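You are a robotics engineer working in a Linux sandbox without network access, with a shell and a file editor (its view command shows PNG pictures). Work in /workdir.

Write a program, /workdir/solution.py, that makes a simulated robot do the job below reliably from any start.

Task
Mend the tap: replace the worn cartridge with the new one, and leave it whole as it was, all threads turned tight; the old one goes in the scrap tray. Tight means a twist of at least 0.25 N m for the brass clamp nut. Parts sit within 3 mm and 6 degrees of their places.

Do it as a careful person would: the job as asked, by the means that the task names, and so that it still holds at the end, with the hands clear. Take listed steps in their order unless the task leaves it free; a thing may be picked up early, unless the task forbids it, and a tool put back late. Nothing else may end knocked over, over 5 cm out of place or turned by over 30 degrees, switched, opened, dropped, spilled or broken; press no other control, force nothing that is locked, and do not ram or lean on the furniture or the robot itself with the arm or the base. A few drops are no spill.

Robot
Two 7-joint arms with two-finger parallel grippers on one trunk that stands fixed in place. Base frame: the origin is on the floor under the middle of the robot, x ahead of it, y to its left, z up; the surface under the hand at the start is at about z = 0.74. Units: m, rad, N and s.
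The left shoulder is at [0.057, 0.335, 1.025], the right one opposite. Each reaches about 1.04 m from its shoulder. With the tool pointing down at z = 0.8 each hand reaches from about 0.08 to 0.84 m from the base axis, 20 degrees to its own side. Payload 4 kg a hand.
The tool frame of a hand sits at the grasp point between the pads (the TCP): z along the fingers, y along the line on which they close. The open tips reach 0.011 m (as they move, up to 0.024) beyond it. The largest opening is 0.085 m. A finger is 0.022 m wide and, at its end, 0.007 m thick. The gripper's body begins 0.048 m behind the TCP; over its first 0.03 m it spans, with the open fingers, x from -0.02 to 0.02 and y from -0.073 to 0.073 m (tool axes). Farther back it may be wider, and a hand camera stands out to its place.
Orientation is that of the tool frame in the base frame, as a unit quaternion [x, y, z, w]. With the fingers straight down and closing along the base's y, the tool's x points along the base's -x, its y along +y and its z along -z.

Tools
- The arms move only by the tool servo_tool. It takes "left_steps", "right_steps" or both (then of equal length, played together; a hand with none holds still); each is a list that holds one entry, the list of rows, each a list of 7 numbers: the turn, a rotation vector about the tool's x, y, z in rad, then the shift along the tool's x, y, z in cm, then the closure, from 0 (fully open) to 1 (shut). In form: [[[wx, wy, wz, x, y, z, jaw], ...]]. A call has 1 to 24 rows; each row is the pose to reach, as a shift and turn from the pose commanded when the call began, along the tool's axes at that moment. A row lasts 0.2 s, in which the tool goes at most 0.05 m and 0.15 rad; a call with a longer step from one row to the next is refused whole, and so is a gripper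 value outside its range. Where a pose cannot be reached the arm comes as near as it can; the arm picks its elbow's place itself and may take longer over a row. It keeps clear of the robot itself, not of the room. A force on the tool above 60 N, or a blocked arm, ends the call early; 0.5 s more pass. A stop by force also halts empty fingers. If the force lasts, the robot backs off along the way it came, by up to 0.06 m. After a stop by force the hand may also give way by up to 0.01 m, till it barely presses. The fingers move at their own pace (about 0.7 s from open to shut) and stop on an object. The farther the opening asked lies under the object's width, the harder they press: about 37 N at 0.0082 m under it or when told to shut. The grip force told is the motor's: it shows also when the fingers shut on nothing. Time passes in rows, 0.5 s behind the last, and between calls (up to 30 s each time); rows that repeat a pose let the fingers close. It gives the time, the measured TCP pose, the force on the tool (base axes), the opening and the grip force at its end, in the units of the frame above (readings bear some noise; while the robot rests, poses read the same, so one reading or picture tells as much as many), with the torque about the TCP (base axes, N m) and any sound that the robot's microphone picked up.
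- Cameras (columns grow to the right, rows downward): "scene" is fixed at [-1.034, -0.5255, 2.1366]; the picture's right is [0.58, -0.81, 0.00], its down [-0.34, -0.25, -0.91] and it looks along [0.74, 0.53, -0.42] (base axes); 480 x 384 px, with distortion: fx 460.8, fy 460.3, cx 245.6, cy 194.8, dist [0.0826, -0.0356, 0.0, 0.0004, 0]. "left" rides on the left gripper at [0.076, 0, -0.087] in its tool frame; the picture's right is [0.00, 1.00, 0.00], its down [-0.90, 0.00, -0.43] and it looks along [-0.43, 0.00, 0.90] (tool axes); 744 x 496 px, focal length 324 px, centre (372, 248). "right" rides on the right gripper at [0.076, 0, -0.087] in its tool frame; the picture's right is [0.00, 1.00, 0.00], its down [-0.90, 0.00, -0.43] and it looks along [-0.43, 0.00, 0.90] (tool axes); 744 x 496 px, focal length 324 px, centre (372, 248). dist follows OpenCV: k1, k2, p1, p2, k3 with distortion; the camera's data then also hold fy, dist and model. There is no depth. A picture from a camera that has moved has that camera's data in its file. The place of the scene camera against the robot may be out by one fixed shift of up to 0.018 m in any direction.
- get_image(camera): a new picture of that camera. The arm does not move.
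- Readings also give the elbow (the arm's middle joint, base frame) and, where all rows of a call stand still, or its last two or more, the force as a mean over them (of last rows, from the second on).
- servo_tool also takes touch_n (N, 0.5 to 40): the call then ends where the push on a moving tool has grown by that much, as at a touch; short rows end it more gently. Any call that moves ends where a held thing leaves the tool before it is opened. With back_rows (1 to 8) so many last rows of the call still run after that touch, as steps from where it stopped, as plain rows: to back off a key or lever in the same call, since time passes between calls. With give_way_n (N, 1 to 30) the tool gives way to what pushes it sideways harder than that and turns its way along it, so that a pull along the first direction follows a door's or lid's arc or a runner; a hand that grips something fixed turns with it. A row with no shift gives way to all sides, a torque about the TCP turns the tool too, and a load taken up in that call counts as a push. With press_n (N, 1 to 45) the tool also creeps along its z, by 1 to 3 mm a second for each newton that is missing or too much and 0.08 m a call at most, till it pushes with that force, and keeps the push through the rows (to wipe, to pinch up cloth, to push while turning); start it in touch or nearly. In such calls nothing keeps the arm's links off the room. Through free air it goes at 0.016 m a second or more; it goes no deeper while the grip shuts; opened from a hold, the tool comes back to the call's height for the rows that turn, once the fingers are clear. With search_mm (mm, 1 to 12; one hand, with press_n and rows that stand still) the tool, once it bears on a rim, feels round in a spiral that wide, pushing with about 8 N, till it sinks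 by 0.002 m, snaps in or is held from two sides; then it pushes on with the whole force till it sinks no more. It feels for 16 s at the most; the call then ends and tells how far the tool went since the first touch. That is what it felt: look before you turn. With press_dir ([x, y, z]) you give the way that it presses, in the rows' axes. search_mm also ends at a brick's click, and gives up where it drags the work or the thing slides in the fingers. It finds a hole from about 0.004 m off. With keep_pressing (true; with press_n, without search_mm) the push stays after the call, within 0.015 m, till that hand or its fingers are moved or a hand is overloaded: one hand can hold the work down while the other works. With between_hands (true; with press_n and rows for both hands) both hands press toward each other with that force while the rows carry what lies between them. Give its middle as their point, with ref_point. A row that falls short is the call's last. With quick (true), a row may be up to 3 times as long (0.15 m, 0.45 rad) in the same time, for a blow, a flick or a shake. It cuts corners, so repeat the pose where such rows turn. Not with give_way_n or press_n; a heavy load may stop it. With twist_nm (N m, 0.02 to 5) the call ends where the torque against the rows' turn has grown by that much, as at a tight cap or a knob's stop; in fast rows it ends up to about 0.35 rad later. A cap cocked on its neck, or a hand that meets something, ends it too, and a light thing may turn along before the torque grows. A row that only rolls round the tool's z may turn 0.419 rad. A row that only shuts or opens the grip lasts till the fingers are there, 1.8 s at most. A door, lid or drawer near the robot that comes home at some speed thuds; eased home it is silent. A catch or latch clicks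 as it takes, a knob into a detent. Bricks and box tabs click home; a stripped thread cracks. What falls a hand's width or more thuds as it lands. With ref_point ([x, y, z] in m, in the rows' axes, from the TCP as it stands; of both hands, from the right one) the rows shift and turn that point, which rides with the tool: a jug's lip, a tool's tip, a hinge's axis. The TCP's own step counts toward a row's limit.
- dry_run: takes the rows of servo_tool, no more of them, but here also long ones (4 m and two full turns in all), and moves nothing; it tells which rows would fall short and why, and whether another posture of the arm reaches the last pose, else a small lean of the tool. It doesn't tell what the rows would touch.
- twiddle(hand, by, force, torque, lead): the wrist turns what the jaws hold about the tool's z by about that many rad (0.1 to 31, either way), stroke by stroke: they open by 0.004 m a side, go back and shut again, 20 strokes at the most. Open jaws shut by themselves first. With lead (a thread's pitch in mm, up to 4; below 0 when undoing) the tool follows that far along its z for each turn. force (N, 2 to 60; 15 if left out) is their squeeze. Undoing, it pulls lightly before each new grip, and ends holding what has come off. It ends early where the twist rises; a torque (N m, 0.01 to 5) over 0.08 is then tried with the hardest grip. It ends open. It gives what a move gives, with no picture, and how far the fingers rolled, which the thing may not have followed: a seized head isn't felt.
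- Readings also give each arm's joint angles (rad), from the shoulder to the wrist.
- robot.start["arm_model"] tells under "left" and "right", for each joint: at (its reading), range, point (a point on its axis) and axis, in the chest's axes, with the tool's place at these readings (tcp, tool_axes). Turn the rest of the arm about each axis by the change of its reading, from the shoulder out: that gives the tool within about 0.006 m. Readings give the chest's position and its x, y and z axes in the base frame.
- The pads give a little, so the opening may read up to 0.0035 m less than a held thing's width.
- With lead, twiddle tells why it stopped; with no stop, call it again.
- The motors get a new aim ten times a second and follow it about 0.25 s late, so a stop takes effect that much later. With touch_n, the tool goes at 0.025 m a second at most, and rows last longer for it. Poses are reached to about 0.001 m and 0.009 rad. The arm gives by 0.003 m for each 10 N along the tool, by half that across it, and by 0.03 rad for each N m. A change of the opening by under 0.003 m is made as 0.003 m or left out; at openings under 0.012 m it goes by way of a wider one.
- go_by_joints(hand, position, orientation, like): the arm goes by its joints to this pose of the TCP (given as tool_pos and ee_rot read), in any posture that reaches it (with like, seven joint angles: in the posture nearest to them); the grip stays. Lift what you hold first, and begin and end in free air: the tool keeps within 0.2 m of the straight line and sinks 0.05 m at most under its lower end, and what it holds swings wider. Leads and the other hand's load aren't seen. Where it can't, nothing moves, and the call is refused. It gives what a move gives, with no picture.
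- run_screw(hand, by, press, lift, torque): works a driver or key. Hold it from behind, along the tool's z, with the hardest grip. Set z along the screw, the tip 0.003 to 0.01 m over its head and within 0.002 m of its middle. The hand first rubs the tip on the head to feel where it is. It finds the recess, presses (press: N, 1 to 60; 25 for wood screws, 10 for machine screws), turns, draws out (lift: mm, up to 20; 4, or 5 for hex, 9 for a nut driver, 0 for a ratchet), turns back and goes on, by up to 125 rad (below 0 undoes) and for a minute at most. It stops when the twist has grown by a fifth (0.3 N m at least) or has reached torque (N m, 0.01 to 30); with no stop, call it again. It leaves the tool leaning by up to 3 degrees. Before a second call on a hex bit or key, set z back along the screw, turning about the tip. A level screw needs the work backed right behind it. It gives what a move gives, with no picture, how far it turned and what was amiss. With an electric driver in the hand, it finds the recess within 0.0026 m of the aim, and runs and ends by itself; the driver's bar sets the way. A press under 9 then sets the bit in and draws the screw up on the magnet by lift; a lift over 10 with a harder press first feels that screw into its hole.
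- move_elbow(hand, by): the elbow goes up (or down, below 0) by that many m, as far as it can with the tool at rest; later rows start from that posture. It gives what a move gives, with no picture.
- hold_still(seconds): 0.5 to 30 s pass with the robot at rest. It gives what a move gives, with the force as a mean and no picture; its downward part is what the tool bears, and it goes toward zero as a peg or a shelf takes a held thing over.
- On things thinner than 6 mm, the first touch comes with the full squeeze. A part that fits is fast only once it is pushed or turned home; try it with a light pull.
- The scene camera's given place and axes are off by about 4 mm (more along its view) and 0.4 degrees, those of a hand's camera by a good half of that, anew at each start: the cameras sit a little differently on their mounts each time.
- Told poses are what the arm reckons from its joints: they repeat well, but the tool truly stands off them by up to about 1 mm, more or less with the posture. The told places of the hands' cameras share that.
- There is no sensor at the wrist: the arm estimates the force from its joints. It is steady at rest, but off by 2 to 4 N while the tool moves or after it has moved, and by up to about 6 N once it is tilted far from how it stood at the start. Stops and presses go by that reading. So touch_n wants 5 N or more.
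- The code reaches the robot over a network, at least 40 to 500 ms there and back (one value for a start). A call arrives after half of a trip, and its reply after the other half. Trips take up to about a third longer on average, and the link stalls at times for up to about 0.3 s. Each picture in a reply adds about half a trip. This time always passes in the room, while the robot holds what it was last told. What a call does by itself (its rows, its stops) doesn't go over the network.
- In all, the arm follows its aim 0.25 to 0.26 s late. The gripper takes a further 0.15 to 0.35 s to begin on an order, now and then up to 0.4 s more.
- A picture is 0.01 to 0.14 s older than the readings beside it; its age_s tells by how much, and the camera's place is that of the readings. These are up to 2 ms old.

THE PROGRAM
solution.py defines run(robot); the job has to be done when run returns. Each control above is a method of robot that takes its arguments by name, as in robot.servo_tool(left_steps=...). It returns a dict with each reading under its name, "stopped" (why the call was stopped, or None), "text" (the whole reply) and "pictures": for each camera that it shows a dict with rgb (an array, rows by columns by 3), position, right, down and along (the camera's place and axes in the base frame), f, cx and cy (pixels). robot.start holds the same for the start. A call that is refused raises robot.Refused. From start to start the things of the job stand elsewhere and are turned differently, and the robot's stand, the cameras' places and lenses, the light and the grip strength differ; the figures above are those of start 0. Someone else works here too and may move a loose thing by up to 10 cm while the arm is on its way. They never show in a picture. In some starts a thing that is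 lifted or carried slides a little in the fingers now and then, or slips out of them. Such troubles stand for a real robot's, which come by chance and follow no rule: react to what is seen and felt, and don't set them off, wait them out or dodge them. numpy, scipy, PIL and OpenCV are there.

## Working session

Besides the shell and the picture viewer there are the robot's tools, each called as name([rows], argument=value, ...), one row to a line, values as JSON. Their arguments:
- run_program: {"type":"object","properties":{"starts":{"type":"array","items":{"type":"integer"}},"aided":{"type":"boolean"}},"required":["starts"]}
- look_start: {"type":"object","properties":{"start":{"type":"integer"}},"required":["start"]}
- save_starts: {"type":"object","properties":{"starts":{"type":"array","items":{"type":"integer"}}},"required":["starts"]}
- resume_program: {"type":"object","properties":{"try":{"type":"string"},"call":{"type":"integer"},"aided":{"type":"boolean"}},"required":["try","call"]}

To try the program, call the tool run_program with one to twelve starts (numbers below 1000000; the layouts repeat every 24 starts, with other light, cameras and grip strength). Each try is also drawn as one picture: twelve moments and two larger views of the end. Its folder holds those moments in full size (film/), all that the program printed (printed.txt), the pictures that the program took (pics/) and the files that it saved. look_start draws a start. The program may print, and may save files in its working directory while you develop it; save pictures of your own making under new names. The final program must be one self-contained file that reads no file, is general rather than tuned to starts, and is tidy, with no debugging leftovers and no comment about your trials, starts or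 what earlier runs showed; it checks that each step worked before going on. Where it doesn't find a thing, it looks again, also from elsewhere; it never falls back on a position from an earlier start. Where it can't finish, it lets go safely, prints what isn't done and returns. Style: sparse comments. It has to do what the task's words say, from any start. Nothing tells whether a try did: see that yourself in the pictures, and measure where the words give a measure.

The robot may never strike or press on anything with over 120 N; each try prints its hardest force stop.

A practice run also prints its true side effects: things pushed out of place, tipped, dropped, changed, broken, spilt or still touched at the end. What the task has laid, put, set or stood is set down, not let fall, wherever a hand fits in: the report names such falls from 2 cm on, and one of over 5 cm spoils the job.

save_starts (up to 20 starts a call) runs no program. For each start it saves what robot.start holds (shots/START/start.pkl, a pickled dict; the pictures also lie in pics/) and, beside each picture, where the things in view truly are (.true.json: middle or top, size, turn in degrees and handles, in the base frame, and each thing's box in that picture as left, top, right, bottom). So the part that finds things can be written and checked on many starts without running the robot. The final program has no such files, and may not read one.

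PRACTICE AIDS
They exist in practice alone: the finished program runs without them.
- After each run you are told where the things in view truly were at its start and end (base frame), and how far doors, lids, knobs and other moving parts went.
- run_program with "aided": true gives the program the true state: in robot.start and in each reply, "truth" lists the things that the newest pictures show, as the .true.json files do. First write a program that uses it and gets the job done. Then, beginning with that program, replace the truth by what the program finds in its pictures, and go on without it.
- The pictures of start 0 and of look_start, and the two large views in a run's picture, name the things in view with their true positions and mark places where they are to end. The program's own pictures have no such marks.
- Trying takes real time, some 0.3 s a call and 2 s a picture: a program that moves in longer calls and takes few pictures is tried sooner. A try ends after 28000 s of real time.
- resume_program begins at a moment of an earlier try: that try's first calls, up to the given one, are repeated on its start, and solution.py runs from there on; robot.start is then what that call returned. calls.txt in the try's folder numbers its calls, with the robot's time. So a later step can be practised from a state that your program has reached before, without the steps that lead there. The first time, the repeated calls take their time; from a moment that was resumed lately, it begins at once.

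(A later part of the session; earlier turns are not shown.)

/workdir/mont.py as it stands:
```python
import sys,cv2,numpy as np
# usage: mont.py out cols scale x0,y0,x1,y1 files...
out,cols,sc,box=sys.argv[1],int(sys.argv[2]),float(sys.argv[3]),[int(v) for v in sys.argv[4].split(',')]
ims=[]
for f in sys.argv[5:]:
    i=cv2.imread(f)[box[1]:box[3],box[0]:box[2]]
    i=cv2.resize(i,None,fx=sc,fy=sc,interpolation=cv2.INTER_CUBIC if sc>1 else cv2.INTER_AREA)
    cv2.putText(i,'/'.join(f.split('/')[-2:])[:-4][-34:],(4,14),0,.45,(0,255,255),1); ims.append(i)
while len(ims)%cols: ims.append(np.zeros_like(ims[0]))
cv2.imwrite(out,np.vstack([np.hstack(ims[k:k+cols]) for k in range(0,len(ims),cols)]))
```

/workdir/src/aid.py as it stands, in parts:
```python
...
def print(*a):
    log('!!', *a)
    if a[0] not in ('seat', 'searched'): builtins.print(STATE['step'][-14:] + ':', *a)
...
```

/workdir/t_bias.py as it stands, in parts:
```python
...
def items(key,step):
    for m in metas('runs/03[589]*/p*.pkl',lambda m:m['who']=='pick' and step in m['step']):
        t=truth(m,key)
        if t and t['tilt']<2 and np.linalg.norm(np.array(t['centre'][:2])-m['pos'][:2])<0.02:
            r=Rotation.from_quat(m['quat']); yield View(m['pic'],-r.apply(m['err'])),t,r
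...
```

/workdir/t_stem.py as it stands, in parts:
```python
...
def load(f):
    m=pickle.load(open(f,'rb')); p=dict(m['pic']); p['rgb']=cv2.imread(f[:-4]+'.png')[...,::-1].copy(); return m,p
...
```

View /workdir/v/a.png

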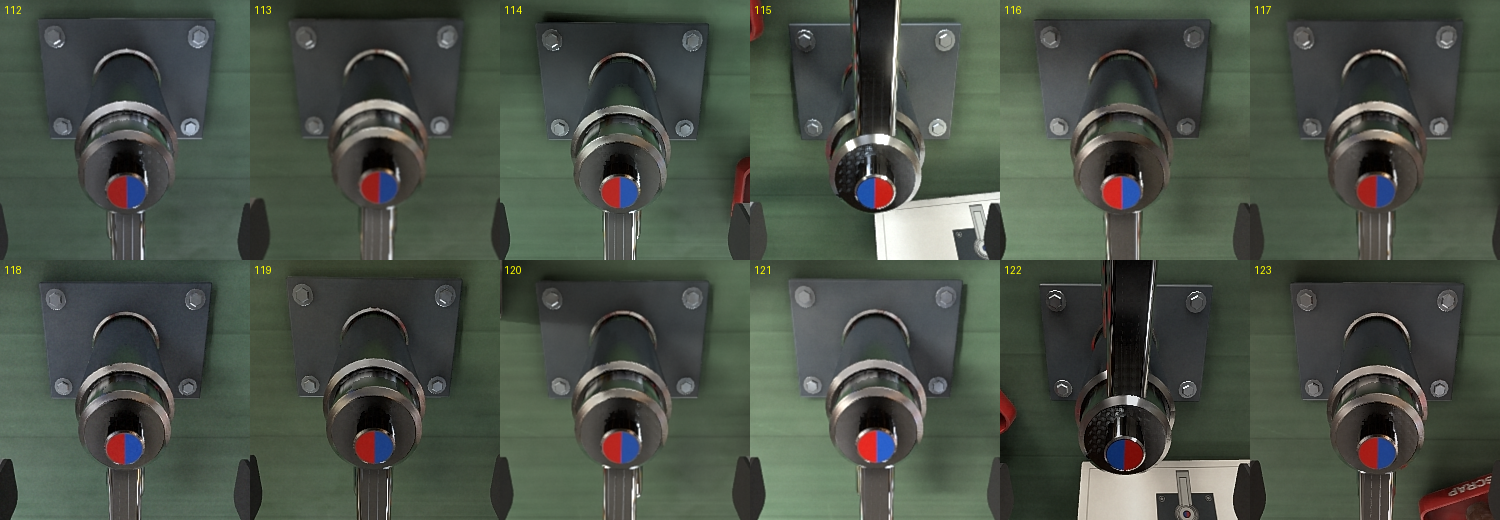

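```bash
cd /workdir && cat runs/050_start104/pics/141_left.json | head -c 600; echo; python - <<'EOF'
import json,glob,numpy as np,cv2
T={100:(0.55,-0.073,67),101:(0.615,0.031,174),102:(0.78,0.204,133),103:(0.6,0.126,-129),104:(0.724,-0.058,179),105:(0.632,0.002,-37),106:(0.583,-0.196,-72),107:(0.457,-0.135,-126),108:(0.521,0.185,129),109:(0.461,-0.069,91),110:(0.558,-0.057,154),111:(0.82,0.099,-131),
112:(0.513,-0.051,92),113:(0.525,0.115,-153),114:(0.736,-0.114,-95),115:(0.438,-0.058,-110),116:(0.757,0.209,3),117:(0.568,0.17,177),118:(0.665,0.046,78),119:(0.584,-0.112,-146),120:(0.798,0.062,96),121:(0.434,0.189,77),122:(0.48,-0.125,8),123:(0.608,0.054,-75)}
C=[]
for s,(x,y,yaw) in T.items():
    for f in sorted(glob.glob(f'runs/05[01]_start{s}/pics/*t.json')):
        j=json.load(open(f)); j=j.get('camera',j)
        if 'position' not in j: continue
        P=np.array([x,y,0.772]); d=P-np.array(j['position']); A=np.array([j['right'],j['down'],j['along']]); c=A@d
        if c[2]<0.05: continue
        u,v=j['cx']+j['f']*c[0]/c[2], j['cy']+j['f']*c[1]/c[2]
        if not(45<u<700 and 45<v<450): continue
        n=int(f.split('/')[-1][:3])
        if n>185: continue
        el=np.degrees(np.arctan2(np.hypot(*d[:2]),-d[2])); az=(np.degrees(np.arctan2(-d[1],-d[0]))-yaw)%360
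        im=cv2.imread(f[:-4]+'png'); r=int(j['f']*0.055/c[2])
        cr=cv2.getRectSubPix(im,(2*r,2*r),(float(u),float(v))).astype(int)
        blue=((cr[...,0]-cr[...,2])>70).mean()
        if blue>0.1: C.append((az,el,c[2],s,n,cr.astype(np.uint8),np.degrees(np.arctan2(*(A[:2]@np.array([0,0,1.])-c[:2]/c[2]*A[2,2])*[1,-1]))))
ims=[]
for a in range(0,360,30):
    S=[c for c in C if abs((c[0]-a+180)%360-180)<=15]
    if not S: ims.append(np.zeros((250,250,3),np.uint8)); continue
    c=max(S,key=lambda c:np.sin(np.radians(c[1]))/c[2])
    i=cv2.resize(c[5],(250,250),interpolation=cv2.INTER_CUBIC)
    i=cv2.warpAffine(i,cv2.getRotationMatrix2D((125,125),c[6],1),(250,250))
    cv2.putText(i,f'az{c[0]:.0f} el{c[1]:.0f} s{c[3]}',(4,14),0,.5,(0,255,255),1); ims.append(i)
cv2.imwrite('v/a.png',np.vstack([np.hstack(ims[:6]),np.hstack(ims[6:])]))
EOF
```

```text
{"position": [0.7718, 0.0992, 1.0404], "right": [0.005, -1.0, 0.0015], "down": [-0.9016, -0.0038, 0.4326], "along": [-0.4325, -0.0035, -0.9016], "f": 324.4, "cx": 372.0, "cy": 248.0, "age_s": 0.045}
```

View /workdir/v/a.png

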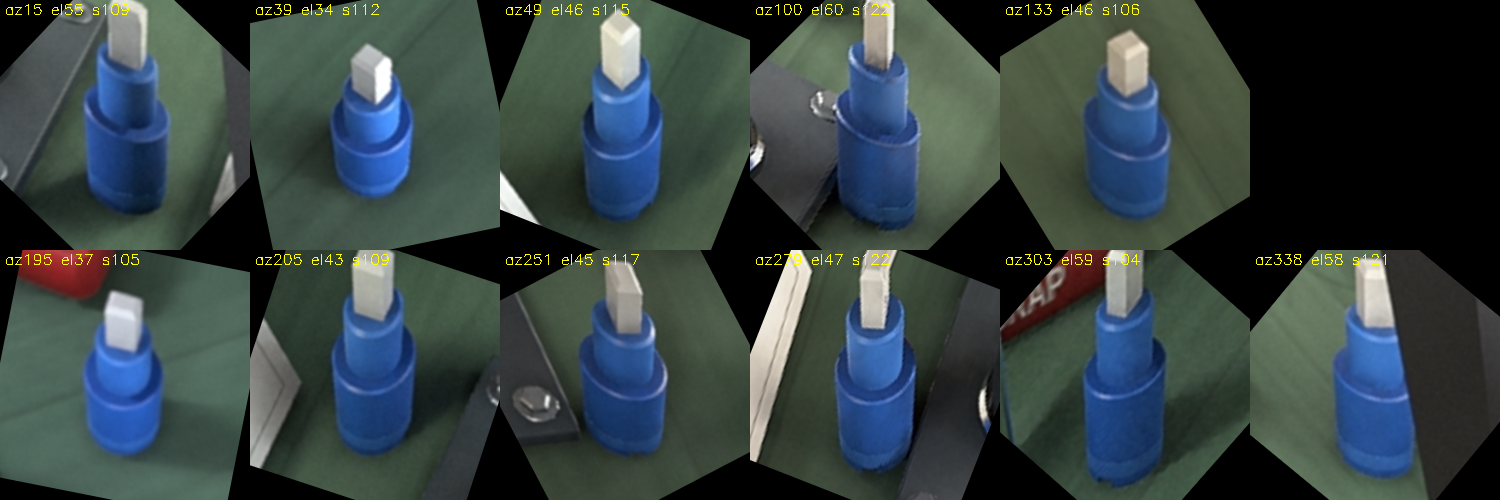

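```bash
cd /workdir && python - <<'EOF'
import json,glob,numpy as np,cv2
for run in ('050_start101','051_start119'):
    print(run)
    for f in sorted(glob.glob(f'runs/{run}/pics/*t.png')):
        n=int(f.split('/')[-1][:3])
        if not 140<n<275: continue
        j=json.load(open(f[:-3]+'json')); im=cv2.imread(f).astype(float)
        m=((im[...,2]>1.9*im[...,1])&(im[...,2]>60)).astype(np.uint8)
        cs,h=cv2.findContours(m,cv2.RETR_CCOMP,cv2.CHAIN_APPROX_NONE)
        out=[]
        for c,hh in zip(cs,h[0] if h is not None else []):
            if hh[3]<0 and hh[2]>=0 and len(c)>40:
                A=np.array([j['right'],j['down'],j['along']]); p=c[:,0].astype(float)
                d=np.column_stack([(p-[j['cx'],j['cy']])/j['f'],np.ones(len(p))])@A
                P=np.array(j['position'])+d*((0.743-j['position'][2])/d[:,2])[:,None]
                ctr=(P.max(0)+P.min(0))/2; r=np.linalg.norm(P-ctr,axis=1)
                if 0.015<r.mean()<0.021 and r.std()<0.002: out.append(ctr[:2].round(3).tolist())
        print('  ',f.split('/')[-1],np.round(j['position'],3),out)
EOF
ls runs/051_start119/pics/*.png | xargs -n1 basename | tr '\n' ' '; echo; ls runs/051_start112/pics/*.png | xargs -n1 basename | tr '\n' ' '
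```

```text
050_start101
   147_left.png [0.48  0.112 0.972] []
   154_left.png [0.72  0.197 1.041] [[0.42, 0.151]]
   164_left.png [ 0.69  -0.095  1.041] []
   165_left.png [ 0.69  -0.095  1.041] []
   173_left.png [ 0.722 -0.123  0.969] []
   175_left.png [ 0.722 -0.123  0.969] []
   177_left.png [0.69  0.026 0.937] []
   211_left.png [0.48  0.111 0.878] [[0.467, 0.131]]
   214_left.png [0.413 0.147 0.969] [[0.469, 0.13]]
   216_left.png [0.463 0.127 0.969] [[0.468, 0.131]]
   218_left.png [0.53  0.093 0.877] [[0.467, 0.131]]
   239_left.png [0.524 0.24  0.89 ] []
051_start119
   141_left.png [0.722 0.049 1.041] []
   150_left.png [ 0.447 -0.01   0.972] []
   156_left.png [0.722 0.049 1.042] []
   167_left.png [ 0.566 -0.171  1.043] []
   180_right.png [ 0.671 -0.228  0.956] []
   186_right.png [ 0.794 -0.256  1.036] []
   187_right.png [ 0.794 -0.256  1.036] []
   194_right.png [ 0.789 -0.253  0.97 ] []
   196_right.png [ 0.789 -0.253  0.97 ] []
   200_left.png [ 0.631 -0.172  0.936] []
   234_left.png [ 0.448 -0.011  0.877] [[0.348, 0.107]]
   237_left.png [0.391 0.04  0.968] [[0.345, 0.111]]
   240_right.png [0.344 0.112 0.97 ] [[0.343, 0.116]]
   244_left.png [0.403 0.07  0.877] [[0.345, 0.11]]
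   266_left.png [0.532 0.089 0.89 ] []
000_left.png 000_right.png 000_scene.png 004_left.png 008_right.png 013_left.png 017_left.png 020_left.png 022_left.png 035_left.png 048_left.png 061_left.png 073_left.png 134_left.png 141_left.png 150_left.png 156_left.png 167_left.png 180_right.png 186_right.png 187_right.png 194_right.png 196_right.png 200_left.png 234_left.png 237_left.png 240_right.png 244_left.png 266_left.png 357_left.png 382_left.png 405_left.png 
000_left.png 000_right.png 000_scene.png 004_left.png 008_right.png 013_left.png 018_left.png 020_left.png 023_left.png 035_left.png 047_left.png 060_left.png 069_left.png 131_left.png 138_left.png 147_left.png 154_left.png 164_left.png 165_left.png 172_left.png 174_left.png 176_left.png 210_left.png 236_left.png 330_left.png 339_left.png 341_left.png 367_left.png 391_left.png 
```

```bash
cd /workdir && a=runs/050_start111/pics; b=runs/051_start112/pics; python mont.py v/a.png 3 0.6 0,0,744,496 $a/050_left.png $a/066_left.png $a/070_left.png $b/330_left.png $b/339_left.png $b/341_left.png; for f in $a/050 $a/066 $a/070 $b/330 $b/339; do head -c 45 ${f}_left.json; echo; done; sed -n 34,52p runs/050_start111/calls.txt | tr '\n' ';'
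```

```text
{"position": [0.7701, 0.1483, 1.0417], "right
{"position": [0.452, 0.1014, 0.9693], "right"
{"position": [0.77, 0.1489, 1.0422], "right":
{"position": [0.5232, -0.0198, 0.9007], "righ
{"position": [0.4617, 0.0292, 0.969], "right"
34 86.6 s servo_tool;35 87.6 s servo_tool;36 89.2 s servo_tool;37 89.4 s get_image;38 92.3 s servo_tool;39 93.8 s servo_tool;40 96.8 s servo_tool;41 98.3 s servo_tool;42 102.9 s move_elbow;43 105.6 s servo_tool;44 108.4 s move_elbow;45 111.9 s servo_tool;46 113.4 s servo_tool;47 115.4 s servo_tool;48 118.0 s servo_tool;49 118.3 s get_image;50 122.1 s servo_tool;51 124.1 s move_elbow;52 124.4 s get_image;
```

View /workdir/v/a.png

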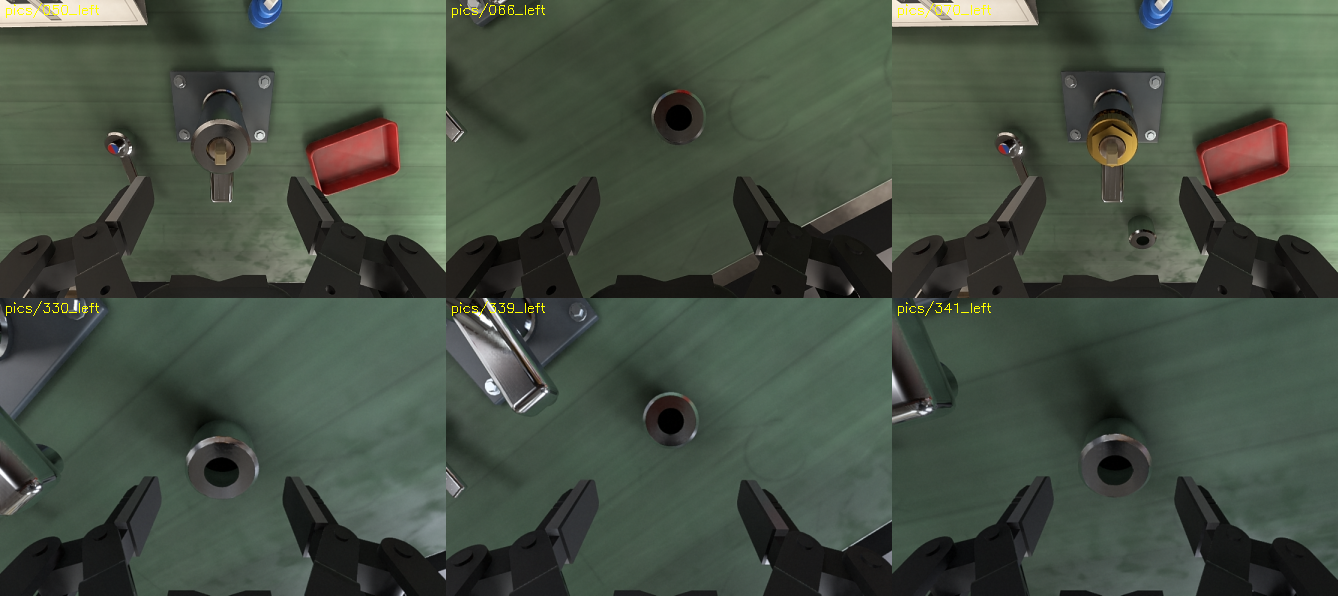

